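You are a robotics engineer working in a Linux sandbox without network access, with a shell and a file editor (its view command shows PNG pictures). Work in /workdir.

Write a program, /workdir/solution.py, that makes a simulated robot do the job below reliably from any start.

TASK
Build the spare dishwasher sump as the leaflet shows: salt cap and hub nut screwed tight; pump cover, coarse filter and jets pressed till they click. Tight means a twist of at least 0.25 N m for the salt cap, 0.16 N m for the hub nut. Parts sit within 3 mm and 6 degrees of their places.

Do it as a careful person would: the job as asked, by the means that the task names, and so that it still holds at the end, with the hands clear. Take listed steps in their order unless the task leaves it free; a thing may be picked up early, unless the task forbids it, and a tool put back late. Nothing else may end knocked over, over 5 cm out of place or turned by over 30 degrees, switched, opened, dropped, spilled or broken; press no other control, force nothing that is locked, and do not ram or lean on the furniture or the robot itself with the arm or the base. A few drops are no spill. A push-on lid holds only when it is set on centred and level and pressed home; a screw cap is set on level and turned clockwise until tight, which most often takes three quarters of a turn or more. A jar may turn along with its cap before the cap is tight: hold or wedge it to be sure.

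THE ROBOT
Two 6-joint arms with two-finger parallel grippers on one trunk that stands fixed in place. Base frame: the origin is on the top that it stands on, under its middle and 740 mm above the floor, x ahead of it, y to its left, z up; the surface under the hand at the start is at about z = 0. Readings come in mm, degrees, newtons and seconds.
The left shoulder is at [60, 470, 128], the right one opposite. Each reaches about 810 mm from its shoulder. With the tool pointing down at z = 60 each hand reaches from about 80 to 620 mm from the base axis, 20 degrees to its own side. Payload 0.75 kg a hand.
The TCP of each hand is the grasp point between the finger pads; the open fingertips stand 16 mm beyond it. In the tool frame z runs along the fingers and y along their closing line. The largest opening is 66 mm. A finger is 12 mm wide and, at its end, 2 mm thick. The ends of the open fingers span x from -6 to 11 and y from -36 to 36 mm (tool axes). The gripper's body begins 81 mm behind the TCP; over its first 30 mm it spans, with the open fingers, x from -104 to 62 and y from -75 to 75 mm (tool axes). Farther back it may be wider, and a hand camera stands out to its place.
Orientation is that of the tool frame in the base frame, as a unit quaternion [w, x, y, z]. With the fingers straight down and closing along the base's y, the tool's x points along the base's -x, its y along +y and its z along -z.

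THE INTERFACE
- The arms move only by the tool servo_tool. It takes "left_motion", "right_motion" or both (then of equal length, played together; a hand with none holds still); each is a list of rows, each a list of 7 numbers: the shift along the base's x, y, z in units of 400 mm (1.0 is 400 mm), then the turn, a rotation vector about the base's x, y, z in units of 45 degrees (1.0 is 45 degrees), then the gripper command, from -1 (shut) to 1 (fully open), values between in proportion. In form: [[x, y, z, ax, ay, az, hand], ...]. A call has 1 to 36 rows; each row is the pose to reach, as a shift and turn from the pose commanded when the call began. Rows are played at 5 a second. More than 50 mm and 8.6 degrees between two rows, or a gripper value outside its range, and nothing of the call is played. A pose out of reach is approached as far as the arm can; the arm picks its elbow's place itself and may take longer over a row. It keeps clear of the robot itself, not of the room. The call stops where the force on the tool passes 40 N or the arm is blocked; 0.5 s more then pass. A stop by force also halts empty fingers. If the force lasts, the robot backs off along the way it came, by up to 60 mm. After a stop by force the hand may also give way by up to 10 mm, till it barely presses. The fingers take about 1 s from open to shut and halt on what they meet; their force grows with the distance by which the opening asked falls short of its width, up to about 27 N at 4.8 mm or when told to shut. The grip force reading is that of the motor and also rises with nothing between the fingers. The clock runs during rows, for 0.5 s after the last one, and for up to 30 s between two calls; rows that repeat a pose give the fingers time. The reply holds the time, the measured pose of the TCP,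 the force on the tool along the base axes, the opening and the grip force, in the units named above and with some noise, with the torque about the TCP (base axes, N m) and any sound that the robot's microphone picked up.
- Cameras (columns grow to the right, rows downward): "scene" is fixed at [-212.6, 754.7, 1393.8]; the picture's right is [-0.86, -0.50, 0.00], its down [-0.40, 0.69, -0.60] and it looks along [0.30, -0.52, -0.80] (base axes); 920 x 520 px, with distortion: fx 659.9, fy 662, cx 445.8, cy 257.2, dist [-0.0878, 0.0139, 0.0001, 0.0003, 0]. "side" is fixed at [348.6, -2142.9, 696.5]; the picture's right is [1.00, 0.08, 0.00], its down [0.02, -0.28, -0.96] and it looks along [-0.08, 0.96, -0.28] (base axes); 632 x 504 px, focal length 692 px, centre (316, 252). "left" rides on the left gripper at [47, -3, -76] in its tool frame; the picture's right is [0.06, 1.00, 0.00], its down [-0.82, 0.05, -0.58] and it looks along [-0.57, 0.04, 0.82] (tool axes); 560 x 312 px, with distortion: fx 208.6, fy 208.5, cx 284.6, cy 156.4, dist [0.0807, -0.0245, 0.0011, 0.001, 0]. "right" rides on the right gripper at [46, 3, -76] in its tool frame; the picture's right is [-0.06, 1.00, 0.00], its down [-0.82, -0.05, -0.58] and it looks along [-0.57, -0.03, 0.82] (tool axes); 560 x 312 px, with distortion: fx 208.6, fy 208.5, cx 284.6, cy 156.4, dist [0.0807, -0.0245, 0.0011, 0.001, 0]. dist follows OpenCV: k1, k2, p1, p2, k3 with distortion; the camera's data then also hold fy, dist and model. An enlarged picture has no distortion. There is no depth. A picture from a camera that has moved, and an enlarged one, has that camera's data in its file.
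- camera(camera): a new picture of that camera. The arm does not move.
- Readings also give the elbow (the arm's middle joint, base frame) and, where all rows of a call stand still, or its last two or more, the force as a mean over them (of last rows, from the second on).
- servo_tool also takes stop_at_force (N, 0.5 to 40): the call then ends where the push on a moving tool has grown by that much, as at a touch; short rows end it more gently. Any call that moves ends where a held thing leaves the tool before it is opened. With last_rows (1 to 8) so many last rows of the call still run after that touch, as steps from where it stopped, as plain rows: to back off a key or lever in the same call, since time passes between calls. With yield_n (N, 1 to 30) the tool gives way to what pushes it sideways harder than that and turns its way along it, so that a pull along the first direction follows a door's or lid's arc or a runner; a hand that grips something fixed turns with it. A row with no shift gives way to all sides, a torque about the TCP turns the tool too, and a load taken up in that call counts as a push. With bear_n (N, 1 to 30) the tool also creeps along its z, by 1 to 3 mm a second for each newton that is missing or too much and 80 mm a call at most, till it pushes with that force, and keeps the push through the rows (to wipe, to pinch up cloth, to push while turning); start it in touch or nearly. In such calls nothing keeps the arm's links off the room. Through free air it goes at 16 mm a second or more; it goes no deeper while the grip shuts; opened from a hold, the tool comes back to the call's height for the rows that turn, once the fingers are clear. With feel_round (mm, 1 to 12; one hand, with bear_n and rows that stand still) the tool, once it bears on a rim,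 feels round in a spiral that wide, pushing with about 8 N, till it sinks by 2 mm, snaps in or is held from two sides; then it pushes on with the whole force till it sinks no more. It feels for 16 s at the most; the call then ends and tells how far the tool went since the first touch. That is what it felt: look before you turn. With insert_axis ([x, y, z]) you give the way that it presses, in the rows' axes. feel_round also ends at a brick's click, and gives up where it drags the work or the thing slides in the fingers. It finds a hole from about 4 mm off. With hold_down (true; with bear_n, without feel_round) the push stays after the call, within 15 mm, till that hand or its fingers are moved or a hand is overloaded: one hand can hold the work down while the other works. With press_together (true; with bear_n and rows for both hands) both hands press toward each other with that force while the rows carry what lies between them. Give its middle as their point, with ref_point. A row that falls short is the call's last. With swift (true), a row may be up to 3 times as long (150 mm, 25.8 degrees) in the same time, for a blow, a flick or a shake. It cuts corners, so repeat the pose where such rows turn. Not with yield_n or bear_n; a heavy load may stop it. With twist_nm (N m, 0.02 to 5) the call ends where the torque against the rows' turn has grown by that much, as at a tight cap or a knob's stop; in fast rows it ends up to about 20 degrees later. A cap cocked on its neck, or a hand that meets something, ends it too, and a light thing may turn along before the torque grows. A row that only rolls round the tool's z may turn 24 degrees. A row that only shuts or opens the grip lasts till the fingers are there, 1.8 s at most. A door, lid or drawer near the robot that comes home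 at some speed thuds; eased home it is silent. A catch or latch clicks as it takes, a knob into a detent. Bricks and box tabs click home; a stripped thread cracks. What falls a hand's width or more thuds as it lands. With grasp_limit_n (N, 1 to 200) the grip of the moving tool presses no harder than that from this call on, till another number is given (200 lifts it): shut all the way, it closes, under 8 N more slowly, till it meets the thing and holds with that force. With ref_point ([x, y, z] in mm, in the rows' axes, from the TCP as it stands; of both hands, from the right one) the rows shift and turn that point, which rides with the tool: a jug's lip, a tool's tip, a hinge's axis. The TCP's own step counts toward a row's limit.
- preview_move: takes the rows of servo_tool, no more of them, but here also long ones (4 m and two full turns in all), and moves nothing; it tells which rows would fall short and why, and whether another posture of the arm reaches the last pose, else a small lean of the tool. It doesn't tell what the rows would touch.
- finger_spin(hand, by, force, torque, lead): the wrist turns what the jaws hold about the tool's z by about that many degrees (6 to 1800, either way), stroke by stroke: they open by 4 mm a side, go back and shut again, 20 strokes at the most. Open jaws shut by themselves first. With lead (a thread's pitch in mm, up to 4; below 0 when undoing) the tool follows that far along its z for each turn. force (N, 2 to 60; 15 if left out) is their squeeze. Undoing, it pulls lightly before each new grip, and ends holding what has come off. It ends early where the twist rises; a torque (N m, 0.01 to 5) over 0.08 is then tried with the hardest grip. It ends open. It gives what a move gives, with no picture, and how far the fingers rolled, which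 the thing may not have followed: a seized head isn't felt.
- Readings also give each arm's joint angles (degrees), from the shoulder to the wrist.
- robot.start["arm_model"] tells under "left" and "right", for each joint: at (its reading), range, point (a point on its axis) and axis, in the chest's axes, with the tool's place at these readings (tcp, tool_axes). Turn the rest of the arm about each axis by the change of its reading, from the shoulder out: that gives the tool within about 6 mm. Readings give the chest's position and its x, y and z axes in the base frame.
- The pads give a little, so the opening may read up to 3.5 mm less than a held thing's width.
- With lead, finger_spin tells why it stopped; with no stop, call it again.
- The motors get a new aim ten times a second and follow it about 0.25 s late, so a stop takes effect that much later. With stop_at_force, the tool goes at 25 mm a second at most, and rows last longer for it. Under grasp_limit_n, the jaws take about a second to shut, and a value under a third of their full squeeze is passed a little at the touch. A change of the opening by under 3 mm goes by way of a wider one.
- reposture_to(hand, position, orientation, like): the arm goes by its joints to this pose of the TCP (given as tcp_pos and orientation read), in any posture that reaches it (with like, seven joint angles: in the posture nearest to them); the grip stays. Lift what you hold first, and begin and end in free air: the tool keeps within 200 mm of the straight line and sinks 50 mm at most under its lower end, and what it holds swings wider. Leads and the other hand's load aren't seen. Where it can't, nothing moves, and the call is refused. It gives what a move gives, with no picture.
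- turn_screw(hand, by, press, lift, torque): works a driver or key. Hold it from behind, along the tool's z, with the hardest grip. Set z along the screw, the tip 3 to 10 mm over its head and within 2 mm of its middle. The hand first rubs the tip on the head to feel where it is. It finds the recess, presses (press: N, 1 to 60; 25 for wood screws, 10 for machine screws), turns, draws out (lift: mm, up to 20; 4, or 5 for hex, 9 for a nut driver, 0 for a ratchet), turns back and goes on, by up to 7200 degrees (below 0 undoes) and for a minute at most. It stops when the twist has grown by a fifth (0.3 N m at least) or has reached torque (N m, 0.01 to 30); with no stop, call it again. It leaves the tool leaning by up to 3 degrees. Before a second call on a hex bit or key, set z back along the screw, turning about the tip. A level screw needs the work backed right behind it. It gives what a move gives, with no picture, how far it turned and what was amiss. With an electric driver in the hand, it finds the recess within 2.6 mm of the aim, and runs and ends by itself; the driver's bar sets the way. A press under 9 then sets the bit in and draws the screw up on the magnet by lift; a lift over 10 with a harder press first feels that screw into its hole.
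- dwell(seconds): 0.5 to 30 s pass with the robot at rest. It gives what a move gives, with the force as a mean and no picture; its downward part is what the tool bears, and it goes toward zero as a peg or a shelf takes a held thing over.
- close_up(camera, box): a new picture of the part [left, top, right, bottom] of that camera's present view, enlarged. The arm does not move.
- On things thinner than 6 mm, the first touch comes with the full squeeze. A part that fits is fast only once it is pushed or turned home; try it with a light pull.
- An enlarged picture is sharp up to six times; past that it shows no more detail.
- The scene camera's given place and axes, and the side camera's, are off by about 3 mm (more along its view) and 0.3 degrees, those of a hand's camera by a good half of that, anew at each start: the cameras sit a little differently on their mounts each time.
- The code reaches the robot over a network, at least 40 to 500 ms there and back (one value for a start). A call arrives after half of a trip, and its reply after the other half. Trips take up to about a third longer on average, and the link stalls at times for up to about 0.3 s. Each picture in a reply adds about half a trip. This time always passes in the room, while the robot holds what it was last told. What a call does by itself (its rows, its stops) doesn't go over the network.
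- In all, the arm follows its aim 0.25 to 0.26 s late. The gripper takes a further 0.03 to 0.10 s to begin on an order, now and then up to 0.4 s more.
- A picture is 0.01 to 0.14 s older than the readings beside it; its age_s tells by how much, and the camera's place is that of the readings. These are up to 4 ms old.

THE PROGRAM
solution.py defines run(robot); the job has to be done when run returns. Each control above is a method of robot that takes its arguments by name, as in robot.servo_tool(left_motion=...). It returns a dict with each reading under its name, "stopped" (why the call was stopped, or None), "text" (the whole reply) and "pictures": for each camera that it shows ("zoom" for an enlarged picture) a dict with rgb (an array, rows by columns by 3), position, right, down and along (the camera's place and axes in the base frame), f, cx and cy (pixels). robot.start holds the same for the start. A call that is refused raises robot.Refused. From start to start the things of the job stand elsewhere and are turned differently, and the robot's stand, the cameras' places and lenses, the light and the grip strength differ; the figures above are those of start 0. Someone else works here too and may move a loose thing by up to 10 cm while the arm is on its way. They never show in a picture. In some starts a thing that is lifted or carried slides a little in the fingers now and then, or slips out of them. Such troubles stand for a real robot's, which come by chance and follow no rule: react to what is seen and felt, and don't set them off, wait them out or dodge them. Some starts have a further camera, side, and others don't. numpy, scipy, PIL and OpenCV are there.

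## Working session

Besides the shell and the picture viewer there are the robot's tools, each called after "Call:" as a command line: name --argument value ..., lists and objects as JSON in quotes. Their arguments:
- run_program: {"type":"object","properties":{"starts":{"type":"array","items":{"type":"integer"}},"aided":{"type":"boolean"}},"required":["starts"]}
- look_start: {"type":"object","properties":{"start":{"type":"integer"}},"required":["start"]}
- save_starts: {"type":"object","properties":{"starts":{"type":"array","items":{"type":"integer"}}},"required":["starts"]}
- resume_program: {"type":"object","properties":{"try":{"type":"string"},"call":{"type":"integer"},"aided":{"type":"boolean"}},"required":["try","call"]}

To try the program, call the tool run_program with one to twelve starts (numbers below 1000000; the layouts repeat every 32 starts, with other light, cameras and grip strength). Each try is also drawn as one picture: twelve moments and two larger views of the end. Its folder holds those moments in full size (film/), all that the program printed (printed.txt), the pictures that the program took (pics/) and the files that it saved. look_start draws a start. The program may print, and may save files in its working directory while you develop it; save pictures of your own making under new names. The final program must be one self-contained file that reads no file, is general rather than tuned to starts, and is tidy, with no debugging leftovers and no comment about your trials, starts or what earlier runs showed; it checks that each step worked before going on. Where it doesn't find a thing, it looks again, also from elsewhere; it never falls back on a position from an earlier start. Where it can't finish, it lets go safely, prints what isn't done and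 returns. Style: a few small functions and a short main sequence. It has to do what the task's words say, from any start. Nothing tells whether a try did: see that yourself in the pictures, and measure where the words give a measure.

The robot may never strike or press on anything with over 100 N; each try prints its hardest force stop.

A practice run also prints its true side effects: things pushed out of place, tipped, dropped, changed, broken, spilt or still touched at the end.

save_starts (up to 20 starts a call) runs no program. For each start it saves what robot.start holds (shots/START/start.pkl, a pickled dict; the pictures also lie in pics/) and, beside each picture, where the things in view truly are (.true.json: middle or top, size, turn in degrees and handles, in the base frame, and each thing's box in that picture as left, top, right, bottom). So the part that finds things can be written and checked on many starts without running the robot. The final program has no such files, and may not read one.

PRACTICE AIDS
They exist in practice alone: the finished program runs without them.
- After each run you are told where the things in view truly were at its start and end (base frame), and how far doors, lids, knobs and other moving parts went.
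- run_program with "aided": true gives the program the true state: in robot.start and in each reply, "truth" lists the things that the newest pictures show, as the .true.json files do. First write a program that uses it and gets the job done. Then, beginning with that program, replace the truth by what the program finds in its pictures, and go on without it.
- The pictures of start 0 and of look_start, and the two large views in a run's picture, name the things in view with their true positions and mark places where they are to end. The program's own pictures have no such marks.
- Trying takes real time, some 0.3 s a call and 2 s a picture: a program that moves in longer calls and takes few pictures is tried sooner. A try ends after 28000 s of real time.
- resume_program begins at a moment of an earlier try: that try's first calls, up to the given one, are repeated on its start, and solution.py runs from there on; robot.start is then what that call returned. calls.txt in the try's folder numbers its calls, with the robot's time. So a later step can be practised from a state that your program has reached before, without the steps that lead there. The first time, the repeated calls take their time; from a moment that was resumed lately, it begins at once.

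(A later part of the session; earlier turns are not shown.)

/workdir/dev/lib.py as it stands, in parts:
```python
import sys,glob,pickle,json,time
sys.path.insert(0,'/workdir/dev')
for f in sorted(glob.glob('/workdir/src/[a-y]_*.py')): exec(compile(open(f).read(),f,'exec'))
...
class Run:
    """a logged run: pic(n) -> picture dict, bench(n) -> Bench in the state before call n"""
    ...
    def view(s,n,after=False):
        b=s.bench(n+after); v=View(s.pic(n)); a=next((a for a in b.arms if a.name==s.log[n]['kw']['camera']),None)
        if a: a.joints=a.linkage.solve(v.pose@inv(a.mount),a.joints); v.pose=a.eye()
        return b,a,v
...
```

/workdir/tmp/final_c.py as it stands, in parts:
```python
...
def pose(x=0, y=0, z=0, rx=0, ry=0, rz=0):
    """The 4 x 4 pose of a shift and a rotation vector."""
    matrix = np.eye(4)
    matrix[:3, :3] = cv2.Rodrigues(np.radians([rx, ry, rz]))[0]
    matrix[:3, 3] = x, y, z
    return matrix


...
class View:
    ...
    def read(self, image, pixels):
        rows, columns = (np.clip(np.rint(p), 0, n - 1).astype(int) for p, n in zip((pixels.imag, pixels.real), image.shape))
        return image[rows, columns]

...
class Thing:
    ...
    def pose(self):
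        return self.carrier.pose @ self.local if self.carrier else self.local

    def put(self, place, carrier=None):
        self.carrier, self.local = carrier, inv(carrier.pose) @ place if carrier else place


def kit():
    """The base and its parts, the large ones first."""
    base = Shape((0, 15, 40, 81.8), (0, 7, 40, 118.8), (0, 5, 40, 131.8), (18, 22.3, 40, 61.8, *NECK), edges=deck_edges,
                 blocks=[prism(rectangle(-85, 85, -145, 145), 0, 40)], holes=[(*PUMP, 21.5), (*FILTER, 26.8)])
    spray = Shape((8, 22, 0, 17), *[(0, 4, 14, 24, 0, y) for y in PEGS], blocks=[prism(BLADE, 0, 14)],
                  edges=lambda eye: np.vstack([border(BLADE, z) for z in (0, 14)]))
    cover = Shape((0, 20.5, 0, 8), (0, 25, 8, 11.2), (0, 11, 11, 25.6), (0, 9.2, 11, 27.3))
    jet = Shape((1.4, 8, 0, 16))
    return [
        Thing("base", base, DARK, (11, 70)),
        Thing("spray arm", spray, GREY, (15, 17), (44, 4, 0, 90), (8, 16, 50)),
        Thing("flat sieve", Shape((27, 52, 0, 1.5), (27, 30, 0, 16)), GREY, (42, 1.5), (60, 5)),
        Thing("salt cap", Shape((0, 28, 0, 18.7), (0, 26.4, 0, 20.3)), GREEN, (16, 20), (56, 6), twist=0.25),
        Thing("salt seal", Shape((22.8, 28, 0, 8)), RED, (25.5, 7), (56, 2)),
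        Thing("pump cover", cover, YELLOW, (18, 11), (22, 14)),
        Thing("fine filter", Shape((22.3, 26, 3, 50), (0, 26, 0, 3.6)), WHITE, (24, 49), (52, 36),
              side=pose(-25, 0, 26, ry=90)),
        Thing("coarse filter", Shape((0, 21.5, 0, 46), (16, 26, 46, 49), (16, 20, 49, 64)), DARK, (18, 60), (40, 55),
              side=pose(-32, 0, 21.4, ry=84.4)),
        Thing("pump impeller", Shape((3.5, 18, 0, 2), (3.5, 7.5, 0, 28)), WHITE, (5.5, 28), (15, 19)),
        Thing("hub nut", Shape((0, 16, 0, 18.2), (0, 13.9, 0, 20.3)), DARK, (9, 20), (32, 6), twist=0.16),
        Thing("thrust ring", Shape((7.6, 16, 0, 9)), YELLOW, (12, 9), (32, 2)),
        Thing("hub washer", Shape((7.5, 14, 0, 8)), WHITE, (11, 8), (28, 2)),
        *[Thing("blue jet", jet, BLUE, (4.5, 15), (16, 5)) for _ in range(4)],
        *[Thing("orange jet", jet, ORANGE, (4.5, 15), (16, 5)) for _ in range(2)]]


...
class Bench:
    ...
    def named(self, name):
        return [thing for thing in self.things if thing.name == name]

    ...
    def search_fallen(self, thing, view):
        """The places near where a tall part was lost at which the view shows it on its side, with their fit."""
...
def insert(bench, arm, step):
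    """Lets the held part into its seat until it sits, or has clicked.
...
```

```bash
cd /workdir && cat > dev/fall_hand.py <<'EOF'
import sys; sys.path.insert(0,'/workdir/dev')
from lib import *
import warnings
def say(*a): pass
R=Run('047_start2023')
N=[n for n in sorted(R.files) if R.log[n]['kw']['camera']!='scene']
print(len(N))
for n in N[::max(1,len(N)//8)]:
    b,a,v=R.view(n)
    for name in 'coarse filter','fine filter':
        part=b.named(name)[0]; keep=(part.local,part.carrier)
        for last in (v.pose[:3,3]*[1,1,0]), np.array([600.,-500,0]), np.array([50.,380,0]):
            part.put(None); part.last=last; t0=time.time()
            out=b.search_fallen(part,v)
            print(n,a.name,name,last.round(),len(out),[round(float(q),2) for q,_ in out],round(time.time()-t0,1))
        part.local,part.carrier=keep
EOF
timeout 300 python3 dev/fall_hand.py 2>&1 | tail -60; sed -n 60,152p src/e_move.py
```

```text
fallen coarse filter [([221.0, 181.0], [0.24, -0.97], 0.3), ([211.0, 199.0], [0.33, -0.94], 0.44), ([237.0, 194.0], [-0.09, -0.99], 0.36), ([241.0, 191.0], [-0.21, -0.97], 0.32), ([202.0, 196.0], [0.47, -0.88], 0.25), ([228.0, 136.0], [0.08, 0.99], 0.41)]
273 right coarse filter [246.  21.   0.] 6 [0.2, 0.34, 0.26, 0.22, 0.15, 0.31] 2.9
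fallen coarse filter []
273 right coarse filter [ 600. -500.    0.] 0 [] 0.5
fallen coarse filter [([-75.0, 357.0], [-0.76, 0.64], 0.0), ([13.0, 357.0], [-0.64, 0.76], 0.0), ([52.0, 238.0], [-0.86, 0.5], 0.0), ([71.0, 450.0], [0.5, 0.86], 0.11), ([-124.0, 482.0], [0.86, 0.5], 0.0), ([67.0, 462.0], [0.64, 0.76], 0.12)]
273 right coarse filter [ 50. 380.   0.] 3 [-0.1, -0.1, -0.1] 2.7
fallen fine filter [([234.0, 96.0], [0.88, -0.48], 0.21), ([265.0, 40.0], [0.37, 0.93], 0.31), ([230.0, 90.0], [0.96, -0.27], 0.26), ([236.0, 98.0], [0.79, -0.61], 0.13), ([245.0, 81.0], [-0.83, -0.56], 0.39), ([242.0, 84.0], [0.37, -0.93], 0.25)]
273 right fine filter [246.  21.   0.] 6 [0.11, 0.21, 0.16, 0.03, 0.29, 0.15] 3.9
fallen fine filter [([425.0, -650.0], [1.0, 0.0], 0.0), ([425.0, -654.0], [0.98, 0.17], 0.0), ([427.0, -659.0], [0.94, 0.34], 0.0), ([428.0, -662.0], [0.87, 0.5], 0.0), ([431.0, -666.0], [0.77, 0.64], 0.0), ([434.0, -669.0], [0.64, 0.77], 0.0)]
273 right fine filter [ 600. -500.    0.] 6 [-0.1, -0.1, -0.1, -0.1, -0.1, -0.1] 5.2
fallen fine filter [([8.0, 433.0], [-0.5, 0.87], 0.0), ([6.0, 486.0], [-0.93, 0.37], 0.0), ([105.0, 502.0], [-0.09, 1.0], 0.33), ([32.0, 463.0], [-0.64, 0.77], 0.02), ([7.0, 483.0], [-0.98, 0.18], 0.0), ([94.0, 500.0], [-0.2, 0.98], 0.26)]
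273 right fine filter [ 50. 380.   0.] 0 [] 3.0
fallen coarse filter [([211.0, 7.0], [0.99, -0.03], 0.15), ([213.0, 7.0], [0.95, -0.31], 0.14), ([213.0, -1.0], [0.9, 0.42], 0.14), ([215.0, 16.0], [0.98, -0.15], 0.05), ([217.0, 17.0], [0.83, -0.55], 0.09), ([248.0, 17.0], [-0.98, -0.19], 0.15)]
304 right coarse filter [212. -30.   0.] 6 [0.05, 0.04, 0.04, -0.05, -0.01, 0.05] 2.7
fallen coarse filter []
304 right coarse filter [ 600. -500.    0.] 0 [] 0.4
fallen coarse filter []
304 right coarse filter [ 50. 380.   0.] 0 [] 0.5
fallen fine filter [([263.0, 4.0], [-0.98, 0.21], 0.35), ([261.0, -3.0], [-0.95, 0.3], 0.33), ([263.0, -2.0], [-0.88, 0.48], 0.34), ([262.0, 10.0], [-1.0, -0.05], 0.34), ([263.0, 6.0], [-0.98, 0.18], 0.37), ([259.0, 13.0], [-0.95, -0.31], 0.33)]
304 right fine filter [212. -30.   0.] 6 [0.25, 0.23, 0.24, 0.24, 0.27, 0.23] 3.9
fallen fine filter [([425.0, -650.0], [1.0, 0.0], 0.0), ([425.0, -654.0], [0.98, 0.17], 0.0), ([427.0, -659.0], [0.94, 0.34], 0.0), ([428.0, -662.0], [0.87, 0.5], 0.0), ([431.0, -666.0], [0.77, 0.64], 0.0), ([434.0, -669.0], [0.64, 0.77], 0.0)]
304 right fine filter [ 600. -500.    0.] 6 [-0.1, -0.1, -0.1, -0.1, -0.1, -0.1] 5.9
fallen fine filter [([-125.0, 230.0], [1.0, 0.0], 0.0), ([-125.0, 226.0], [0.98, 0.17], 0.0), ([-123.0, 221.0], [0.94, 0.34], 0.0), ([-122.0, 218.0], [0.87, 0.5], 0.0), ([-119.0, 214.0], [0.77, 0.64], 0.0), ([-116.0, 211.0], [0.64, 0.77], 0.0)]
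304 right fine filter [ 50. 380.   0.] 6 [-0.1, -0.1, -0.1, -0.1, -0.1, -0.1] 5.5
fallen coarse filter [([224.0, 22.0], [0.93, -0.36], 0.17), ([233.0, 28.0], [0.56, -0.82], 0.05), ([260.0, 68.0], [-1.0, 0.0], 0.0), ([229.0, 22.0], [0.5, -0.86], 0.13), ([229.0, 27.0], [0.85, -0.51], -0.01), ([149.0, 53.0], [0.99, 0.14], 0.0)]
320 right coarse filter [214. -30.   0.] 5 [0.07, -0.05, -0.1, 0.03, -0.1] 2.5
fallen coarse filter []
320 right coarse filter [ 600. -500.    0.] 0 [] 0.4
fallen coarse filter [([-132.0, 230.0], [1.0, 0.0], 0.0), ([-132.0, 224.0], [0.98, 0.17], 0.0), ([-130.0, 219.0], [0.94, 0.34], 0.0), ([-128.0, 214.0], [0.86, 0.5], 0.0), ([-125.0, 209.0], [0.76, 0.64], 0.0), ([-121.0, 205.0], [0.64, 0.76], 0.0)]
320 right coarse filter [ 50. 380.   0.] 6 [-0.1, -0.1, -0.1, -0.1, -0.1, -0.1] 0.9
fallen fine filter [([209.0, 12.0], [1.0, -0.07], 0.34), ([244.0, 20.0], [0.12, 0.99], 0.47), ([262.0, 7.0], [-1.0, 0.1], 0.36), ([248.0, 20.0], [0.51, 0.86], 0.59), ([239.0, 19.0], [0.09, 1.0], 0.49), ([257.0, 18.0], [-0.89, -0.46], 0.33)]
320 right fine filter [214. -30.   0.] 6 [0.24, 0.37, 0.26, 0.49, 0.39, 0.23] 3.4
fallen fine filter [([425.0, -650.0], [1.0, 0.0], 0.0), ([425.0, -654.0], [0.98, 0.17], 0.0), ([427.0, -659.0], [0.94, 0.34], 0.0), ([428.0, -662.0], [0.87, 0.5], 0.0), ([431.0, -666.0], [0.77, 0.64], 0.0), ([434.0, -669.0], [0.64, 0.77], 0.0)]
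320 right fine filter [ 600. -500.    0.] 6 [-0.1, -0.1, -0.1, -0.1, -0.1, -0.1] 5.6
fallen fine filter [([-125.0, 294.0], [1.0, 0.0], 0.0), ([-125.0, 282.0], [0.98, 0.17], 0.0), ([-123.0, 273.0], [0.94, 0.34], 0.0), ([-122.0, 270.0], [0.87, 0.5], 0.0), ([-119.0, 262.0], [0.77, 0.64], 0.0), ([-116.0, 259.0], [0.64, 0.77], 0.0)]
320 right fine filter [ 50. 380.   0.] 6 [-0.1, -0.1, -0.1, -0.1, -0.1, -0.1] 5.0
fallen coarse filter [([383.0, 43.0], [-0.98, 0.17], 0.0), ([363.0, 12.0], [0.64, 0.76], 0.0), ([362.0, 12.0], [0.2, 0.97], 0.61), ([403.0, 45.0], [0.64, -0.76], 0.0), ([363.0, 16.0], [0.76, 0.64], 0.0), ([456.0, -68.0], [-0.08, 0.99], 0.31)]
327 right coarse filter [334. -53.   0.] 0 [] 1.8
fallen coarse filter []
327 right coarse filter [ 600. -500.    0.] 0 [] 0.4
fallen coarse filter []
327 right coarse filter [ 50. 380.   0.] 0 [] 0.4
fallen fine filter [([358.0, 18.0], [0.21, -0.98], 0.33), ([394.0, 48.0], [0.57, 0.82], 0.47), ([368.0, 53.0], [-0.14, 0.99], 0.57), ([402.0, 37.0], [0.97, 0.25], 0.4), ([368.0, 53.0], [-0.13, 0.99], 0.55), ([394.0, 49.0], [0.51, 0.86], 0.44)]
327 right fine filter [334. -53.   0.] 2 [0.47, 0.45] 4.5
fallen fine filter [([425.0, -650.0], [1.0, 0.0], 0.0), ([425.0, -654.0], [0.98, 0.17], 0.0), ([427.0, -659.0], [0.94, 0.34], 0.0), ([428.0, -662.0], [0.87, 0.5], 0.0), ([431.0, -666.0], [0.77, 0.64], 0.0), ([434.0, -669.0], [0.64, 0.77], 0.0)]
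327 right fine filter [ 600. -500.    0.] 6 [-0.1, -0.1, -0.1, -0.1, -0.1, -0.1] 5.8
fallen fine filter [([-125.0, 230.0], [1.0, 0.0], 0.0), ([-125.0, 226.0], [0.98, 0.17], 0.0), ([-123.0, 221.0], [0.94, 0.34], 0.0), ([-122.0, 218.0], [0.87, 0.5], 0.0), ([-119.0, 214.0], [0.77, 0.64], 0.0), ([-116.0, 211.0], [0.64, 0.77], 0.0)]
327 right fine filter [ 50. 380.   0.] 6 [-0.1, -0.1, -0.1, -0.1, -0.1, -0.1] 6.2
fallen coarse filter [([375.0, 29.0], [-0.3, -0.95], 0.21), ([390.0, 20.0], [-0.64, -0.76], 0.19), ([374.0, 43.0], [-1.0, 0.0], 0.0), ([346.0, 53.0], [0.03, -0.99], 0.23), ([438.0, -81.0], [0.0, 1.0], 0.0), ([381.0, 26.0], [-0.48, -0.87], 0.21)]
348 right coarse filter [332. -55.   0.] 0 [] 3.3
fallen coarse filter []
348 right coarse filter [ 600. -500.    0.] 0 [] 0.5
fallen coarse filter []
348 right coarse filter [ 50. 380.   0.] 0 [] 0.5
fallen fine filter [([381.0, -5.0], [-0.9, -0.43], 0.56), ([385.0, -13.0], [-1.0, 0.07], 0.47), ([383.0, -11.0], [-0.97, -0.24], 0.55), ([380.0, -3.0], [-0.86, -0.51], 0.61), ([385.0, -19.0], [-0.95, 0.32], 0.5), ([378.0, -5.0], [0.87, 0.5], 0.72)]
348 right fine filter [332. -55.   0.] 0 [] 4.0
fallen fine filter [([425.0, -650.0], [1.0, 0.0], 0.0), ([425.0, -654.0], [0.98, 0.17], 0.0), ([427.0, -659.0], [0.94, 0.34], 0.0), ([428.0, -662.0], [0.87, 0.5], 0.0), ([431.0, -666.0], [0.77, 0.64], 0.0), ([434.0, -669.0], [0.64, 0.77], 0.0)]
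348 right fine filter [ 600. -500.    0.] 6 [-0.1, -0.1, -0.1, -0.1, -0.1, -0.1] 5.9
fallen fine filter [([-125.0, 230.0], [1.0, 0.0], 0.0), ([-125.0, 226.0], [0.98, 0.17], 0.0), ([-123.0, 221.0], [0.94, 0.34], 0.0), ([-122.0, 218.0], [0.87, 0.5], 0.0), ([-119.0, 214.0], [0.77, 0.64], 0.0), ([-116.0, 211.0], [0.64, 0.77], 0.0)]
348 right fine filter [ 50. 380.   0.] 6 [-0.1, -0.1, -0.1, -0.1, -0.1, -0.1] 5.9
                if norm(between(before, stop)) > 3:
                    arm.go(stop)
            return
    raise Trouble(f"the {arm.name} hand has no free way to {target[:3, 3].round()}")


def park(bench, *arms):
    """Takes the hands out of the way, and out of the scene camera's view of the parts."""
    for arm in arms:
        if norm(between(arm.pose, arm.rest)) > 25:
            travel(bench, arm, arm.rest)


def lower(arm, target, lead, force=4.5):
    """Lets the tool down to the target in small steps, until it is there, bears that force, skids or hears a snap.

    It is kept lined up until it is lead mm above the target, and then left to follow what guides it.
    """
    arm.heard, lined_up = "", arm.pose
    for call in range(70):
        height = (arm.pose - target)[2, 3]
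        if height < 0.8 or "snap" in arm.heard or call and "robot's body" in arm.reply["text"]:
            break
        if height > lead:
            arm.go(raised(target, max(0, height - np.clip((height - lead - 3) / 3, 2.5, 12))))
            lined_up = arm.pose
        else:
            arm.go(raised(arm.pose, -min(height, 7 if 31 < height < lead - 8 else 3)))
        if arm.push > force and height - (arm.pose - target)[2, 3] < 1.5 or norm((arm.pose - lined_up)[:2, 3]) > 4.5:
            break


def tune(bench, arm, slide=0):
    """Finds the errors of the arm's readings: from its fingers, and from the base as seen in several postures."""
    seen = 0
    for out, height, yaw, lean in 2 * [(440, 230, 0, 0), (470, 200, 70, 0), (470, 200, -70, 0), (380, 170, 0, -15)]:
        middle = bench.base.pose[:3, 3]
        inward = (arm.shoulder - middle) * [1, 1, 0]
        spot = middle + inward * max(1 - out / norm(inward), out < 400 and 0.3) + [0, 0, height]
        travel(bench, arm, downward(spot, np.degrees(np.arctan2(-inward[1], -inward[0])) + yaw, lean))
        view = arm.shoot()
        arm.learn(view, lambda *_: finger_edges(arm.gap), lambda error, _: inv(pose(*error[12:]) @ arm.mount))
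        seen += bench.calibrate(arm, view, slide)
        if seen == 4:
            return
    raise Trouble(f"the {arm.name} hand's camera does not see the base")


def sweep(bench, near, span):
    """Takes pictures all over the table from the hands, beginning near a point; yields the arm and its view."""
    spots = np.array(list(itertools.product((150, 300, 450), range(-380, 300, 150), [0])))
    for spot in sorted(spots, key=lambda spot: norm(spot - near)):
        arm, idle = bench.arms[::1 if spot[1] < 0 else -1]
        out = (spot - arm.shoulder) * [1, 1, 0]
        reach = np.clip(norm(out), 230, 390)
        park(bench, idle)
        travel(bench, arm, downward(arm.shoulder * [1, 1, 0] + out * reach / norm(out) + [0, 0, 250],
                                    *np.degrees(np.arctan2([out[1], reach - norm(out)], [out[0], 330]))))
        yield arm, arm.shoot(around(spot, span))


def find_base(bench):
    """Finds the base from the scene camera or else from the hands. Returns the scene camera's views if they served."""
    def found(views):
        sightings = [(quality, place) for view in views for quality, place in bench.search(base, view)
                     if quality > 0.42 and (base.pose is None or norm(between(base.pose, place)[3:]) < 90)]
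        if sightings:
            base.put(max(sightings, key=lambda sighting: sighting[0])[1])
        return bool(sightings)

    base = bench.base
    park(bench, *bench.arms)
    if found(views := [bench.scene.shoot(around((320, y, 0), 260, 150)) for y in (-80, -320, 140)]):
        return views
    for arm, view in sweep(bench, MIDDLE, 250):
        if found([view]):
            tune(bench, arm, slide=10)
            park(bench, arm)
            return []
    raise Trouble("the base was not found")


def find(bench, part):
    """Looks for a part from the scene camera, then all over the table from the hands."""
    park(bench, *bench.arms)
    if part.last is not None:
        bench.survey([bench.scene.shoot(around(part.last, 120))])
    views = sweep(bench, MIDDLE if part.last is None else part.last, 100)
    while part.pose is None:
        _, view = next(views, (None, None))
        if view is None:
            raise Trouble(f"the {part.name} was not found")
        bench.survey([view])
```

```bash
cd /workdir && cp tmp/final_c.py solution.py && python3 -c "import ast;ast.parse(open('solution.py').read())" && python3 -m pyflakes solution.py 2>&1 | head; grep -n "say(\|open(\|truth" solution.py; cp -r src tmp/src_ctx10
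```

```text
python3.13: No module named pyflakes
```

Call:
run_program --starts '[2034,2035,2036,2037,2038,2039,2040,2041,2042,2043,2044,2045]'

```text
start 2034: the program ran to its end; ended at 1153 s after 626 calls; force stops 0; side effects: none; picture: runs/048_start2034/film.png
truly, at the start (base frame, mm): sump base middle [339.0, -86.0, 66.0], turned -92.0 degrees; pump impeller middle [191.0, -274.0, 14.0], turned -89.0 degrees; fine filter middle [190.0, 101.0, 25.0], turned -79.0 degrees; flat sieve middle [347.0, 199.0, 8.0], turned -94.0 degrees; salt seal middle [445.0, -329.0, 4.0], turned -92.0 degrees; thrust ring middle [290.0, -267.0, 5.0], turned -93.0 degrees; spray arm middle [184.0, -98.0, 12.0], turned -82.0 degrees; hub washer middle [403.0, -267.0, 4.0], turned -92.0 degrees; pump cover middle [183.0, -359.0, 14.0], turned -82.0 degrees; coarse filter middle [130.0, 194.0, 32.0], turned -126.0 degrees; salt cap middle [563.0, -365.0, 10.0], turned -51.0 degrees; hub nut middle [458.0, 145.0, 10.0], turned -89.0 degrees; blue jet middle [292.0, -341.0, 8.0], turned -114.0 degrees; blue jet middle [335.0, -427.0, 8.0], turned -61.0 degrees; blue jet middle [282.0, -382.0, 8.0], turned -104.0 degrees; blue jet middle [245.0, -261.0, 8.0], turned -101.0 degrees
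truly, at the end (base frame, mm): sump base middle [338.0, -86.0, 66.0], turned -92.0 degrees; pump impeller middle [291.0, -160.0, 24.0], turned -60.0 degrees; fine filter middle [190.0, 101.0, 25.0], turned -79.0 degrees; flat sieve middle [347.0, 199.0, 8.0], turned -94.0 degrees; salt seal middle [445.0, -329.0, 4.0], turned -92.0 degrees; thrust ring middle [290.0, -267.0, 5.0], turned -93.0 degrees; spray arm middle [184.0, -98.0, 12.0], turned -82.0 degrees; hub washer middle [403.0, -267.0, 4.0], turned -92.0 degrees; pump cover middle [183.0, -359.0, 14.0], turned -82.0 degrees; coarse filter middle [130.0, 194.0, 32.0], turned -126.0 degrees; salt cap middle [563.0, -365.0, 10.0], turned -51.0 degrees; hub nut middle [458.0, 145.0, 10.0], turned -89.0 degrees; blue jet middle [292.0, -341.0, 8.0], turned -114.0 degrees; blue jet middle [335.0, -427.0, 8.0], turned -61.0 degrees; blue jet middle [282.0, -382.0, 8.0], turned -104.0 degrees; blue jet middle [245.0, -261.0, 8.0], turned -101.0 degrees
Trying again: the pump cover was not found.
Trying again: the pump cover was not found.
Trying again: the pump cover was not found.
Trying again: the pump cover was not found.
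Trying again: the pump cover was not found.
Trying again: the pump cover was not found.
Trying again: the pump cover was not found.
Trying again: the pump cover was not found.
Trying again: the pump cover was not found.
Trying again: the pump cover was not found.
Stopped: the pump cover could not be put in its place. Not fitted: pump cover, fine filter, flat sieve, coarse filter, salt seal, salt cap, thrust ring, spray arm, hub washer, hub nut, orange jet, blue jet, blue jet, blue jet, blue jet, orange jet.

start 2035: the program ran to its end; ended at 1462 s after 943 calls; force stops 0; side effects: none; picture: runs/048_start2035/film.png
truly, at the start (base frame, mm): sump base middle [375.0, -96.0, 66.0], turned -93.0 degrees; pump impeller middle [93.0, -150.0, 14.0], turned -60.0 degrees; fine filter middle [203.0, 107.0, 25.0], turned -98.0 degrees; flat sieve middle [335.0, 131.0, 8.0], turned -90.0 degrees; salt seal middle [428.0, -291.0, 4.0], turned -90.0 degrees; thrust ring middle [286.0, -290.0, 5.0], turned -91.0 degrees; spray arm middle [204.0, -78.0, 12.0], turned -89.0 degrees; hub washer middle [343.0, -282.0, 4.0], turned -82.0 degrees; pump cover middle [98.0, -232.0, 14.0], turned -109.0 degrees; coarse filter middle [171.0, 226.0, 32.0], turned -111.0 degrees; salt cap middle [480.0, -379.0, 10.0], turned -99.0 degrees; hub nut middle [431.0, 130.0, 10.0], turned -74.0 degrees; blue jet middle [206.0, -242.0, 8.0], turned -69.0 degrees; blue jet middle [237.0, -312.0, 8.0], turned -65.0 degrees; blue jet middle [265.0, -354.0, 8.0], turned -93.0 degrees; blue jet middle [304.0, -351.0, 8.0], turned -83.0 degrees
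truly, at the end (base frame, mm): sump base middle [372.0, -99.0, 66.0], turned -93.0 degrees; pump impeller middle [323.0, -171.0, 24.0], turned -138.0 degrees; fine filter middle [359.0, -13.0, 35.0], turned -101.0 degrees; flat sieve middle [358.0, -13.0, 48.0], turned 102.0 degrees; salt seal middle [411.0, -196.0, 44.0], turned -124.0 degrees; thrust ring middle [373.0, -99.0, 87.0], turned -80.0 degrees; spray arm middle [373.0, -100.0, 103.0], turned -94.0 degrees; hub washer middle [373.0, -99.0, 113.0], turned -145.0 degrees; pump cover middle [323.0, -171.0, 47.0], turned -142.0 degrees; coarse filter middle [359.0, -13.0, 46.0], turned 126.0 degrees; salt cap middle [412.0, -196.0, 58.0], turned -78.0 degrees; hub nut middle [373.0, -99.0, 128.0], turned -128.0 degrees; blue jet middle [370.0, -149.0, 115.0], turned -59.0 degrees; blue jet middle [367.0, -184.0, 115.0], turned -41.0 degrees; blue jet middle [376.0, -50.0, 115.0], turned -67.0 degrees; blue jet middle [378.0, -15.0, 115.0], turned 152.0 degrees

start 2036: the program ran to its end; ended at 1470 s after 990 calls; force stops 0; side effects: none; picture: runs/048_start2036/film.png
truly, at the start (base frame, mm): sump base middle [342.0, -86.0, 66.0], turned -93.0 degrees; pump impeller middle [238.0, -272.0, 14.0], turned -84.0 degrees; fine filter middle [202.0, 77.0, 25.0], turned -90.0 degrees; flat sieve middle [362.0, 172.0, 8.0], turned -102.0 degrees; salt seal middle [437.0, -285.0, 4.0], turned -94.0 degrees; thrust ring middle [309.0, -286.0, 5.0], turned -82.0 degrees; spray arm middle [159.0, -118.0, 12.0], turned -91.0 degrees; hub washer middle [363.0, -276.0, 4.0], turned -69.0 degrees; pump cover middle [92.0, -315.0, 14.0], turned -58.0 degrees; coarse filter middle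 [157.0, 163.0, 32.0], turned -92.0 degrees; salt cap middle [520.0, -376.0, 10.0], turned -67.0 degrees; hub nut middle [455.0, 100.0, 10.0], turned -90.0 degrees; blue jet middle [265.0, -320.0, 8.0], turned -81.0 degrees; blue jet middle [243.0, -401.0, 8.0], turned -59.0 degrees; blue jet middle [324.0, -342.0, 8.0], turned -76.0 degrees; blue jet middle [304.0, -389.0, 8.0], turned -63.0 degrees
truly, at the end (base frame, mm): sump base middle [341.0, -88.0, 66.0], turned -93.0 degrees; pump impeller middle [293.0, -161.0, 24.0], turned -42.0 degrees; fine filter middle [327.0, -3.0, 35.0], turned -75.0 degrees; flat sieve middle [328.0, -2.0, 48.0], turned -121.0 degrees; salt seal middle [380.0, -186.0, 44.0], turned -128.0 degrees; spray arm middle [343.0, -88.0, 103.0], turned -94.0 degrees; hub washer middle [343.0, -88.0, 113.0], turned 89.0 degrees; pump cover middle [292.0, -160.0, 47.0], turned -76.0 degrees; coarse filter middle [327.0, -3.0, 46.0], turned 40.0 degrees; salt cap middle [381.0, -185.0, 58.0], turned -121.0 degrees; hub nut middle [343.0, -88.0, 128.0], turned -84.0 degrees; blue jet middle [346.0, -38.0, 115.0], turned -56.0 degrees; blue jet middle [337.0, -173.0, 115.0], turned -18.0 degrees; blue jet middle [339.0, -138.0, 115.0], turned -45.0 degrees; blue jet middle [349.0, -3.0, 115.0], turned 173.0 degrees; orange jet middle [334.0, -208.0, 115.0], turned -80.0 degrees
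Trying again: the flat sieve is not where it was.

start 2037: the program ran to its end; ended at 1426 s after 980 calls; force stops 0; side effects: none; picture: runs/048_start2037/film.png
truly, at the start (base frame, mm): sump base middle [355.0, -87.0, 66.0], turned -93.0 degrees; pump impeller middle [229.0, -302.0, 14.0], turned -71.0 degrees; fine filter middle [228.0, 154.0, 25.0], turned -74.0 degrees; flat sieve middle [345.0, 158.0, 8.0], turned -104.0 degrees; salt seal middle [433.0, -289.0, 4.0], turned -95.0 degrees; thrust ring middle [298.0, -273.0, 5.0], turned -88.0 degrees; spray arm middle [172.0, -76.0, 12.0], turned -78.0 degrees; hub washer middle [351.0, -293.0, 4.0], turned -96.0 degrees; pump cover middle [133.0, -287.0, 14.0], turned -84.0 degrees; coarse filter middle [108.0, 170.0, 32.0], turned -83.0 degrees; salt cap middle [496.0, -372.0, 10.0], turned -100.0 degrees; hub nut middle [459.0, 110.0, 10.0], turned -88.0 degrees; blue jet middle [198.0, -248.0, 8.0], turned -59.0 degrees; blue jet middle [239.0, -351.0, 8.0], turned -66.0 degrees; blue jet middle [436.0, -361.0, 8.0], turned -91.0 degrees; blue jet middle [206.0, -394.0, 8.0], turned -68.0 degrees
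truly, at the end (base frame, mm): sump base middle [353.0, -90.0, 66.0], turned -94.0 degrees; pump impeller middle [303.0, -162.0, 24.0], turned -30.0 degrees; fine filter middle [341.0, -5.0, 35.0], turned 28.0 degrees; flat sieve middle [340.0, -5.0, 48.0], turned -108.0 degrees; salt seal middle [392.0, -188.0, 44.0], turned -114.0 degrees; thrust ring middle [354.0, -90.0, 87.0], turned -113.0 degrees; spray arm middle [354.0, -91.0, 103.0], turned -95.0 degrees; hub washer middle [354.0, -91.0, 113.0], turned 2.0 degrees; pump cover middle [303.0, -162.0, 47.0], turned -88.0 degrees; coarse filter middle [341.0, -5.0, 46.0], turned 92.0 degrees; salt cap middle [391.0, -188.0, 58.0], turned -81.0 degrees; hub nut middle [354.0, -90.0, 128.0], turned 157.0 degrees; blue jet middle [347.0, -176.0, 115.0], turned -48.0 degrees; blue jet middle [361.0, -6.0, 115.0], turned 154.0 degrees; blue jet middle [358.0, -41.0, 115.0], turned -36.0 degrees; blue jet middle [350.0, -141.0, 115.0], turned -29.0 degrees
Trying again: the right hand was stopped on its way to [ 289. -277.  187.].

start 2038: the program ran to its end; ended at 1494 s after 972 calls; force stops 0; side effects: none; picture: runs/048_start2038/film.png
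truly, at the start (base frame, mm): sump base middle [382.0, -90.0, 66.0], turned -93.0 degrees; pump impeller middle [155.0, -171.0, 14.0], turned -126.0 degrees; fine filter middle [210.0, 104.0, 25.0], turned -91.0 degrees; flat sieve middle [339.0, 158.0, 8.0], turned -105.0 degrees; salt seal middle [431.0, -289.0, 4.0], turned -92.0 degrees; thrust ring middle [316.0, -274.0, 5.0], turned -84.0 degrees; spray arm middle [237.0, -91.0, 12.0], turned -95.0 degrees; hub washer middle [367.0, -273.0, 4.0], turned -84.0 degrees; pump cover middle [103.0, -313.0, 14.0], turned -81.0 degrees; coarse filter middle [147.0, 193.0, 32.0], turned -73.0 degrees; salt cap middle [489.0, -370.0, 10.0], turned -100.0 degrees; hub nut middle [439.0, 136.0, 10.0], turned -108.0 degrees; blue jet middle [270.0, -267.0, 8.0], turned -60.0 degrees; blue jet middle [151.0, -247.0, 8.0], turned -89.0 degrees; blue jet middle [232.0, -315.0, 8.0], turned -71.0 degrees; blue jet middle [250.0, -401.0, 8.0], turned -96.0 degrees
truly, at the end (base frame, mm): sump base middle [375.0, -98.0, 66.0], turned -95.0 degrees; pump impeller middle [324.0, -169.0, 24.0], turned -114.0 degrees; fine filter middle [363.0, -11.0, 35.0], turned 142.0 degrees; flat sieve middle [363.0, -11.0, 48.0], turned 11.0 degrees; salt seal middle [412.0, -197.0, 44.0], turned -128.0 degrees; thrust ring middle [376.0, -99.0, 87.0], turned -149.0 degrees; spray arm middle [376.0, -99.0, 103.0], turned -96.0 degrees; hub washer middle [376.0, -99.0, 113.0], turned -105.0 degrees; pump cover middle [324.0, -169.0, 47.0], turned -100.0 degrees; coarse filter middle [363.0, -11.0, 46.0], turned 162.0 degrees; salt cap middle [412.0, -197.0, 58.0], turned -67.0 degrees; hub nut middle [376.0, -99.0, 128.0], turned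 153.0 degrees; blue jet middle [370.0, -149.0, 115.0], turned -66.0 degrees; blue jet middle [366.0, -183.0, 115.0], turned -92.0 degrees; blue jet middle [385.0, -14.0, 115.0], turned 133.0 degrees; blue jet middle [381.0, -49.0, 115.0], turned -56.0 degrees
Trying again: the pump impeller is not where it was.

start 2039: the program ran to its end; ended at 1593 s after 943 calls; force stops 0; side effects: none; picture: runs/048_start2039/film.png
truly, at the start (base frame, mm): sump base middle [337.0, -80.0, 66.0], turned -92.0 degrees; pump impeller middle [239.0, -339.0, 14.0], turned -101.0 degrees; fine filter middle [172.0, 99.0, 25.0], turned -89.0 degrees; flat sieve middle [348.0, 179.0, 8.0], turned -117.0 degrees; salt seal middle [436.0, -321.0, 4.0], turned -83.0 degrees; thrust ring middle [286.0, -279.0, 5.0], turned -78.0 degrees; spray arm middle [169.0, -83.0, 12.0], turned -89.0 degrees; hub washer middle [356.0, -281.0, 4.0], turned -81.0 degrees; pump cover middle [153.0, -304.0, 14.0], turned -117.0 degrees; coarse filter middle [157.0, 202.0, 32.0], turned -85.0 degrees; salt cap middle [523.0, -354.0, 10.0], turned -98.0 degrees; hub nut middle [454.0, 152.0, 10.0], turned -79.0 degrees; blue jet middle [238.0, -260.0, 8.0], turned -97.0 degrees; blue jet middle [174.0, -389.0, 8.0], turned -54.0 degrees; blue jet middle [312.0, -344.0, 8.0], turned -67.0 degrees; blue jet middle [250.0, -406.0, 8.0], turned -117.0 degrees
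truly, at the end (base frame, mm): sump base middle [336.0, -82.0, 66.0], turned -92.0 degrees; pump impeller middle [288.0, -156.0, 24.0], turned -43.0 degrees; fine filter middle [320.0, 3.0, 35.0], turned -76.0 degrees; flat sieve middle [320.0, 2.0, 48.0], turned -135.0 degrees; salt seal middle [377.0, -178.0, 44.0], turned -85.0 degrees; thrust ring middle [337.0, -82.0, 87.0], turned -49.0 degrees; spray arm middle [336.0, -83.0, 103.0], turned -93.0 degrees; hub washer middle [337.0, -83.0, 113.0], turned -98.0 degrees; pump cover middle [288.0, -156.0, 47.0], turned -119.0 degrees; coarse filter middle [320.0, 3.0, 46.0], turned -87.0 degrees; salt cap middle [378.0, -179.0, 58.0], turned -151.0 degrees; hub nut middle [337.0, -82.0, 128.0], turned -102.0 degrees; blue jet middle [334.0, -133.0, 115.0], turned -101.0 degrees; blue jet middle [333.0, -168.0, 115.0], turned -27.0 degrees; blue jet middle [340.0, 2.0, 115.0], turned 155.0 degrees; blue jet middle [339.0, -33.0, 115.0], turned -76.0 degrees

start 2040: the program ran to its end; ended at 1642 s after 964 calls; force stops 0; side effects: none; picture: runs/048_start2040/film.png
truly, at the start (base frame, mm): sump base middle [355.0, -93.0, 66.0], turned -92.0 degrees; pump impeller middle [260.0, -277.0, 14.0], turned -97.0 degrees; fine filter middle [224.0, 101.0, 25.0], turned -85.0 degrees; flat sieve middle [350.0, 155.0, 8.0], turned -99.0 degrees; salt seal middle [433.0, -289.0, 4.0], turned -99.0 degrees; thrust ring middle [319.0, -289.0, 5.0], turned -92.0 degrees; spray arm middle [164.0, -93.0, 12.0], turned -74.0 degrees; hub washer middle [365.0, -285.0, 4.0], turned -90.0 degrees; pump cover middle [173.0, -364.0, 14.0], turned -84.0 degrees; coarse filter middle [201.0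, 217.0, 32.0], turned -60.0 degrees; salt cap middle [506.0, -396.0, 10.0], turned -56.0 degrees; hub nut middle [450.0, 116.0, 10.0], turned -100.0 degrees; blue jet middle [415.0, -365.0, 8.0], turned -75.0 degrees; blue jet middle [233.0, -396.0, 8.0], turned -111.0 degrees; blue jet middle [296.0, -344.0, 8.0], turned -121.0 degrees; blue jet middle [281.0, -384.0, 8.0], turned -91.0 degrees
truly, at the end (base frame, mm): sump base middle [351.0, -97.0, 66.0], turned -93.0 degrees; pump impeller middle [303.0, -170.0, 24.0], turned -55.0 degrees; fine filter middle [338.0, -11.0, 35.0], turned -91.0 degrees; flat sieve middle [337.0, -12.0, 48.0], turned -117.0 degrees; salt seal middle [392.0, -193.0, 44.0], turned -132.0 degrees; thrust ring middle [353.0, -97.0, 87.0], turned -80.0 degrees; spray arm middle [353.0, -98.0, 103.0], turned -92.0 degrees; hub washer middle [353.0, -97.0, 113.0], turned 59.0 degrees; pump cover middle [303.0, -170.0, 47.0], turned -73.0 degrees; coarse filter middle [338.0, -11.0, 46.0], turned 161.0 degrees; salt cap middle [392.0, -194.0, 58.0], turned -35.0 degrees; hub nut middle [353.0, -97.0, 128.0], turned -138.0 degrees; blue jet middle [356.0, -13.0, 115.0], turned -167.0 degrees; blue jet middle [355.0, -48.0, 115.0], turned -70.0 degrees; blue jet middle [349.0, -182.0, 115.0], turned -81.0 degrees; blue jet middle [351.0, -147.0, 115.0], turned -46.0 degrees
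Trying again: the pump cover is not where it was.

start 2041: the program ran to its end; ended at 1420 s after 970 calls; force stops 0; side effects: none; picture: runs/048_start2041/film.png
truly, at the start (base frame, mm): sump base middle [345.0, -86.0, 66.0], turned -92.0 degrees; pump impeller middle [184.0, -252.0, 14.0], turned -84.0 degrees; fine filter middle [269.0, 170.0, 25.0], turned -94.0 degrees; flat sieve middle [379.0, 199.0, 8.0], turned -93.0 degrees; salt seal middle [434.0, -302.0, 4.0], turned -87.0 degrees; thrust ring middle [294.0, -284.0, 5.0], turned -90.0 degrees; spray arm middle [194.0, -80.0, 12.0], turned -98.0 degrees; hub washer middle [341.0, -299.0, 4.0], turned -91.0 degrees; pump cover middle [120.0, -272.0, 14.0], turned -94.0 degrees; coarse filter middle [144.0, 154.0, 32.0], turned -83.0 degrees; salt cap middle [478.0, -388.0, 10.0], turned -105.0 degrees; hub nut middle [422.0, 98.0, 10.0], turned -84.0 degrees; blue jet middle [195.0, -309.0, 8.0], turned -75.0 degrees; blue jet middle [297.0, -367.0, 8.0], turned -65.0 degrees; blue jet middle [231.0, -345.0, 8.0], turned -110.0 degrees; blue jet middle [380.0, -420.0, 8.0], turned -107.0 degrees
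truly, at the end (base frame, mm): sump base middle [344.0, -87.0, 66.0], turned -93.0 degrees; pump impeller middle [296.0, -160.0, 24.0], turned -57.0 degrees; fine filter middle [330.0, -1.0, 35.0], turned -94.0 degrees; flat sieve middle [329.0, 0.0, 48.0], turned -112.0 degrees; salt seal middle [383.0, -184.0, 44.0], turned -91.0 degrees; spray arm middle [345.0, -87.0, 103.0], turned -94.0 degrees; hub washer middle [345.0, -87.0, 113.0], turned 9.0 degrees; pump cover middle [295.0, -160.0, 47.0], turned -112.0 degrees; coarse filter middle [330.0, -1.0, 46.0], turned -176.0 degrees; salt cap middle [384.0, -184.0, 58.0], turned -85.0 degrees; hub nut middle [345.0, -87.0, 128.0], turned -78.0 degrees; blue jet middle [339.0, -171.0, 115.0], turned -47.0 degrees; blue jet middle [348.0, -37.0, 115.0], turned -40.0 degrees; blue jet middle [341.0, -137.0, 115.0], turned -72.0 degrees; blue jet middle [351.0, -2.0, 115.0], turned 129.0 degrees; orange jet middle [337.0, -206.0, 115.0], turned -84.0 degrees

start 2042: the program ran to its end; ended at 1555 s after 932 calls; force stops 0; side effects: none; picture: runs/048_start2042/film.png
truly, at the start (base frame, mm): sump base middle [344.0, -86.0, 66.0], turned -93.0 degrees; pump impeller middle [238.0, -317.0, 14.0], turned -102.0 degrees; fine filter middle [196.0, 127.0, 25.0], turned -115.0 degrees; flat sieve middle [351.0, 174.0, 8.0], turned -86.0 degrees; salt seal middle [441.0, -324.0, 4.0], turned -79.0 degrees; thrust ring middle [292.0, -278.0, 5.0], turned -87.0 degrees; spray arm middle [161.0, -100.0, 12.0], turned -70.0 degrees; hub washer middle [373.0, -290.0, 4.0], turned -77.0 degrees; pump cover middle [159.0, -361.0, 14.0], turned -70.0 degrees; coarse filter middle [202.0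, 214.0, 32.0], turned -71.0 degrees; salt cap middle [524.0, -389.0, 10.0], turned -94.0 degrees; hub nut middle [457.0, 142.0, 10.0], turned -96.0 degrees; blue jet middle [297.0, -320.0, 8.0], turned -84.0 degrees; blue jet middle [291.0, -379.0, 8.0], turned -94.0 degrees; blue jet middle [337.0, -346.0, 8.0], turned -87.0 degrees; blue jet middle [359.0, -434.0, 8.0], turned -54.0 degrees
truly, at the end (base frame, mm): sump base middle [342.0, -87.0, 66.0], turned -93.0 degrees; pump impeller middle [293.0, -160.0, 24.0], turned -60.0 degrees; fine filter middle [329.0, -2.0, 35.0], turned -104.0 degrees; flat sieve middle [329.0, -1.0, 48.0], turned -105.0 degrees; salt seal middle [382.0, -184.0, 44.0], turned -83.0 degrees; thrust ring middle [343.0, -87.0, 87.0], turned -90.0 degrees; spray arm middle [343.0, -88.0, 103.0], turned -93.0 degrees; hub washer middle [343.0, -88.0, 113.0], turned -95.0 degrees; pump cover middle [293.0, -160.0, 47.0], turned -29.0 degrees; coarse filter middle [329.0, -2.0, 46.0], turned -59.0 degrees; salt cap middle [382.0, -185.0, 58.0], turned -73.0 degrees; hub nut middle [343.0, -87.0, 128.0], turned -119.0 degrees; blue jet middle [339.0, -173.0, 115.0], turned -41.0 degrees; blue jet middle [346.0, -38.0, 115.0], turned -67.0 degrees; blue jet middle [340.0, -138.0, 115.0], turned -33.0 degrees; blue jet middle [347.0, -3.0, 115.0], turned -161.0 degrees

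start 2043: the program ran to its end; ended at 1404 s after 955 calls; force stops 0; side effects: none; picture: runs/048_start2043/film.png
truly, at the start (base frame, mm): sump base middle [351.0, -87.0, 66.0], turned -84.0 degrees; pump impeller middle [189.0, -307.0, 14.0], turned -101.0 degrees; fine filter middle [278.0, 130.0, 25.0], turned -88.0 degrees; flat sieve middle [394.0, 207.0, 8.0], turned -102.0 degrees; salt seal middle [437.0, -301.0, 4.0], turned -94.0 degrees; thrust ring middle [299.0, -279.0, 5.0], turned -86.0 degrees; spray arm middle [196.0, -94.0, 12.0], turned -91.0 degrees; hub washer middle [370.0, -299.0, 4.0], turned -82.0 degrees; pump cover middle [102.0, -282.0, 14.0], turned -88.0 degrees; coarse filter middle [115.0, 85.0, 32.0], turned -98.0 degrees; salt cap middle [494.0, -393.0, 10.0], turned -79.0 degrees; hub nut middle [448.0, 108.0, 10.0], turned -68.0 degrees; blue jet middle [239.0, -376.0, 8.0], turned -94.0 degrees; blue jet middle [284.0, -426.0, 8.0], turned -116.0 degrees; blue jet middle [333.0, -351.0, 8.0], turned -93.0 degrees; blue jet middle [411.0, -390.0, 8.0], turned -105.0 degrees
truly, at the end (base frame, mm): sump base middle [348.0, -91.0, 66.0], turned -85.0 degrees; pump impeller middle [309.0, -169.0, 24.0], turned -126.0 degrees; fine filter middle [322.0, -7.0, 35.0], turned -85.0 degrees; flat sieve middle [322.0, -7.0, 48.0], turned -113.0 degrees; salt seal middle [400.0, -182.0, 44.0], turned -105.0 degrees; thrust ring middle [349.0, -91.0, 87.0], turned -126.0 degrees; spray arm middle [349.0, -91.0, 103.0], turned -83.0 degrees; hub washer middle [349.0, -91.0, 113.0], turned 13.0 degrees; pump cover middle [309.0, -169.0, 47.0], turned -115.0 degrees; coarse filter middle [322.0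, -7.0, 46.0], turned 86.0 degrees; salt cap middle [401.0, -182.0, 58.0], turned -64.0 degrees; hub nut middle [349.0, -91.0, 128.0], turned -102.0 degrees; blue jet middle [342.0, -41.0, 115.0], turned -55.0 degrees; blue jet middle [355.0, -141.0, 115.0], turned -52.0 degrees; blue jet middle [359.0, -175.0, 115.0], turned -103.0 degrees; blue jet middle [338.0, -7.0, 115.0], turned -36.0 degrees

start 2044: the program ran to its end; ended at 1512 s after 943 calls; force stops 0; side effects: none; picture: runs/048_start2044/film.png
truly, at the start (base frame, mm): sump base middle [349.0, -94.0, 66.0], turned -88.0 degrees; pump impeller middle [189.0, -313.0, 14.0], turned -84.0 degrees; fine filter middle [144.0, 58.0, 25.0], turned -93.0 degrees; flat sieve middle [335.0, 198.0, 8.0], turned -99.0 degrees; salt seal middle [441.0, -295.0, 4.0], turned -97.0 degrees; thrust ring middle [297.0, -298.0, 5.0], turned -79.0 degrees; spray arm middle [164.0, -134.0, 12.0], turned -88.0 degrees; hub washer middle [374.0, -293.0, 4.0], turned -88.0 degrees; pump cover middle [110.0, -334.0, 14.0], turned -104.0 degrees; coarse filter middle [228.0, 193.0, 32.0], turned -104.0 degrees; salt cap middle [442.0, -388.0, 10.0], turned -82.0 degrees; hub nut middle [432.0, 156.0, 10.0], turned -117.0 degrees; blue jet middle [237.0, -369.0, 8.0], turned -76.0 degrees; blue jet middle [282.0, -418.0, 8.0], turned -126.0 degrees; blue jet middle [219.0, -235.0, 8.0], turned -122.0 degrees; blue jet middle [290.0, -371.0, 8.0], turned -94.0 degrees
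truly, at the end (base frame, mm): sump base middle [346.0, -96.0, 66.0], turned -90.0 degrees; pump impeller middle [301.0, -171.0, 24.0], turned -142.0 degrees; fine filter middle [327.0, -12.0, 35.0], turned -109.0 degrees; flat sieve middle [327.0, -11.0, 48.0], turned -114.0 degrees; salt seal middle [392.0, -191.0, 44.0], turned -113.0 degrees; thrust ring middle [347.0, -96.0, 87.0], turned -63.0 degrees; spray arm middle [347.0, -97.0, 103.0], turned -90.0 degrees; hub washer middle [347.0, -97.0, 113.0], turned -105.0 degrees; pump cover middle [301.0, -171.0, 47.0], turned -165.0 degrees; coarse filter middle [327.0, -12.0, 46.0], turned 16.0 degrees; salt cap middle [391.0, -191.0, 58.0], turned -59.0 degrees; hub nut middle [347.0, -96.0, 128.0], turned -153.0 degrees; blue jet middle [347.0, -147.0, 115.0], turned -57.0 degrees; blue jet middle [347.0, -12.0, 115.0], turned 113.0 degrees; blue jet middle [347.0, -47.0, 115.0], turned -124.0 degrees; blue jet middle [346.0, -182.0, 115.0], turned -50.0 degrees
Trying again: the pump impeller is not where it was.

start 2045: the program ran to its end; ended at 1602 s after 965 calls; force stops 0; side effects: none; picture: runs/048_start2045/film.png
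truly, at the start (base frame, mm): sump base middle [350.0, -84.0, 66.0], turned -88.0 degrees; pump impeller middle [195.0, -258.0, 14.0], turned -79.0 degrees; fine filter middle [208.0, 119.0, 25.0], turned -85.0 degrees; flat sieve middle [330.0, 153.0, 8.0], turned -83.0 degrees; salt seal middle [438.0, -321.0, 4.0], turned -78.0 degrees; thrust ring middle [300.0, -272.0, 5.0], turned -99.0 degrees; spray arm middle [184.0, -83.0, 12.0], turned -85.0 degrees; hub washer middle [362.0, -268.0, 4.0], turned -79.0 degrees; pump cover middle [152.0, -333.0, 14.0], turned -70.0 degrees; coarse filter middle [179.0, 210.0, 32.0], turned -102.0 degrees; salt cap middle [555.0, -371.0, 10.0], turned -81.0 degrees; hub nut middle [443.0, 133.0, 10.0], turned -122.0 degrees; blue jet middle [274.0, -331.0, 8.0], turned -99.0 degrees; blue jet middle [287.0, -413.0, 8.0], turned -62.0 degrees; blue jet middle [345.0, -310.0, 8.0], turned -93.0 degrees; blue jet middle [338.0, -396.0, 8.0], turned -66.0 degrees
truly, at the end (base frame, mm): sump base middle [345.0, -91.0, 66.0], turned -90.0 degrees; pump impeller middle [301.0, -166.0, 24.0], turned -124.0 degrees; fine filter middle [325.0, -5.0, 35.0], turned -73.0 degrees; flat sieve middle [325.0, -6.0, 48.0], turned -97.0 degrees; salt seal middle [390.0, -185.0, 44.0], turned -32.0 degrees; thrust ring middle [346.0, -91.0, 87.0], turned -143.0 degrees; spray arm middle [346.0, -91.0, 103.0], turned -90.0 degrees; hub washer middle [346.0, -91.0, 113.0], turned -112.0 degrees; pump cover middle [301.0, -167.0, 47.0], turned -82.0 degrees; coarse filter middle [325.0, -5.0, 46.0], turned 34.0 degrees; salt cap middle [391.0, -186.0, 58.0], turned 84.0 degrees; hub nut middle [346.0, -91.0, 128.0], turned -159.0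 degrees; blue jet middle [346.0, -41.0, 115.0], turned -66.0 degrees; blue jet middle [346.0, -6.0, 115.0], turned -180.0 degrees; blue jet middle [347.0, -176.0, 115.0], turned -68.0 degrees; blue jet middle [346.0, -141.0, 115.0], turned -6.0 degrees
```

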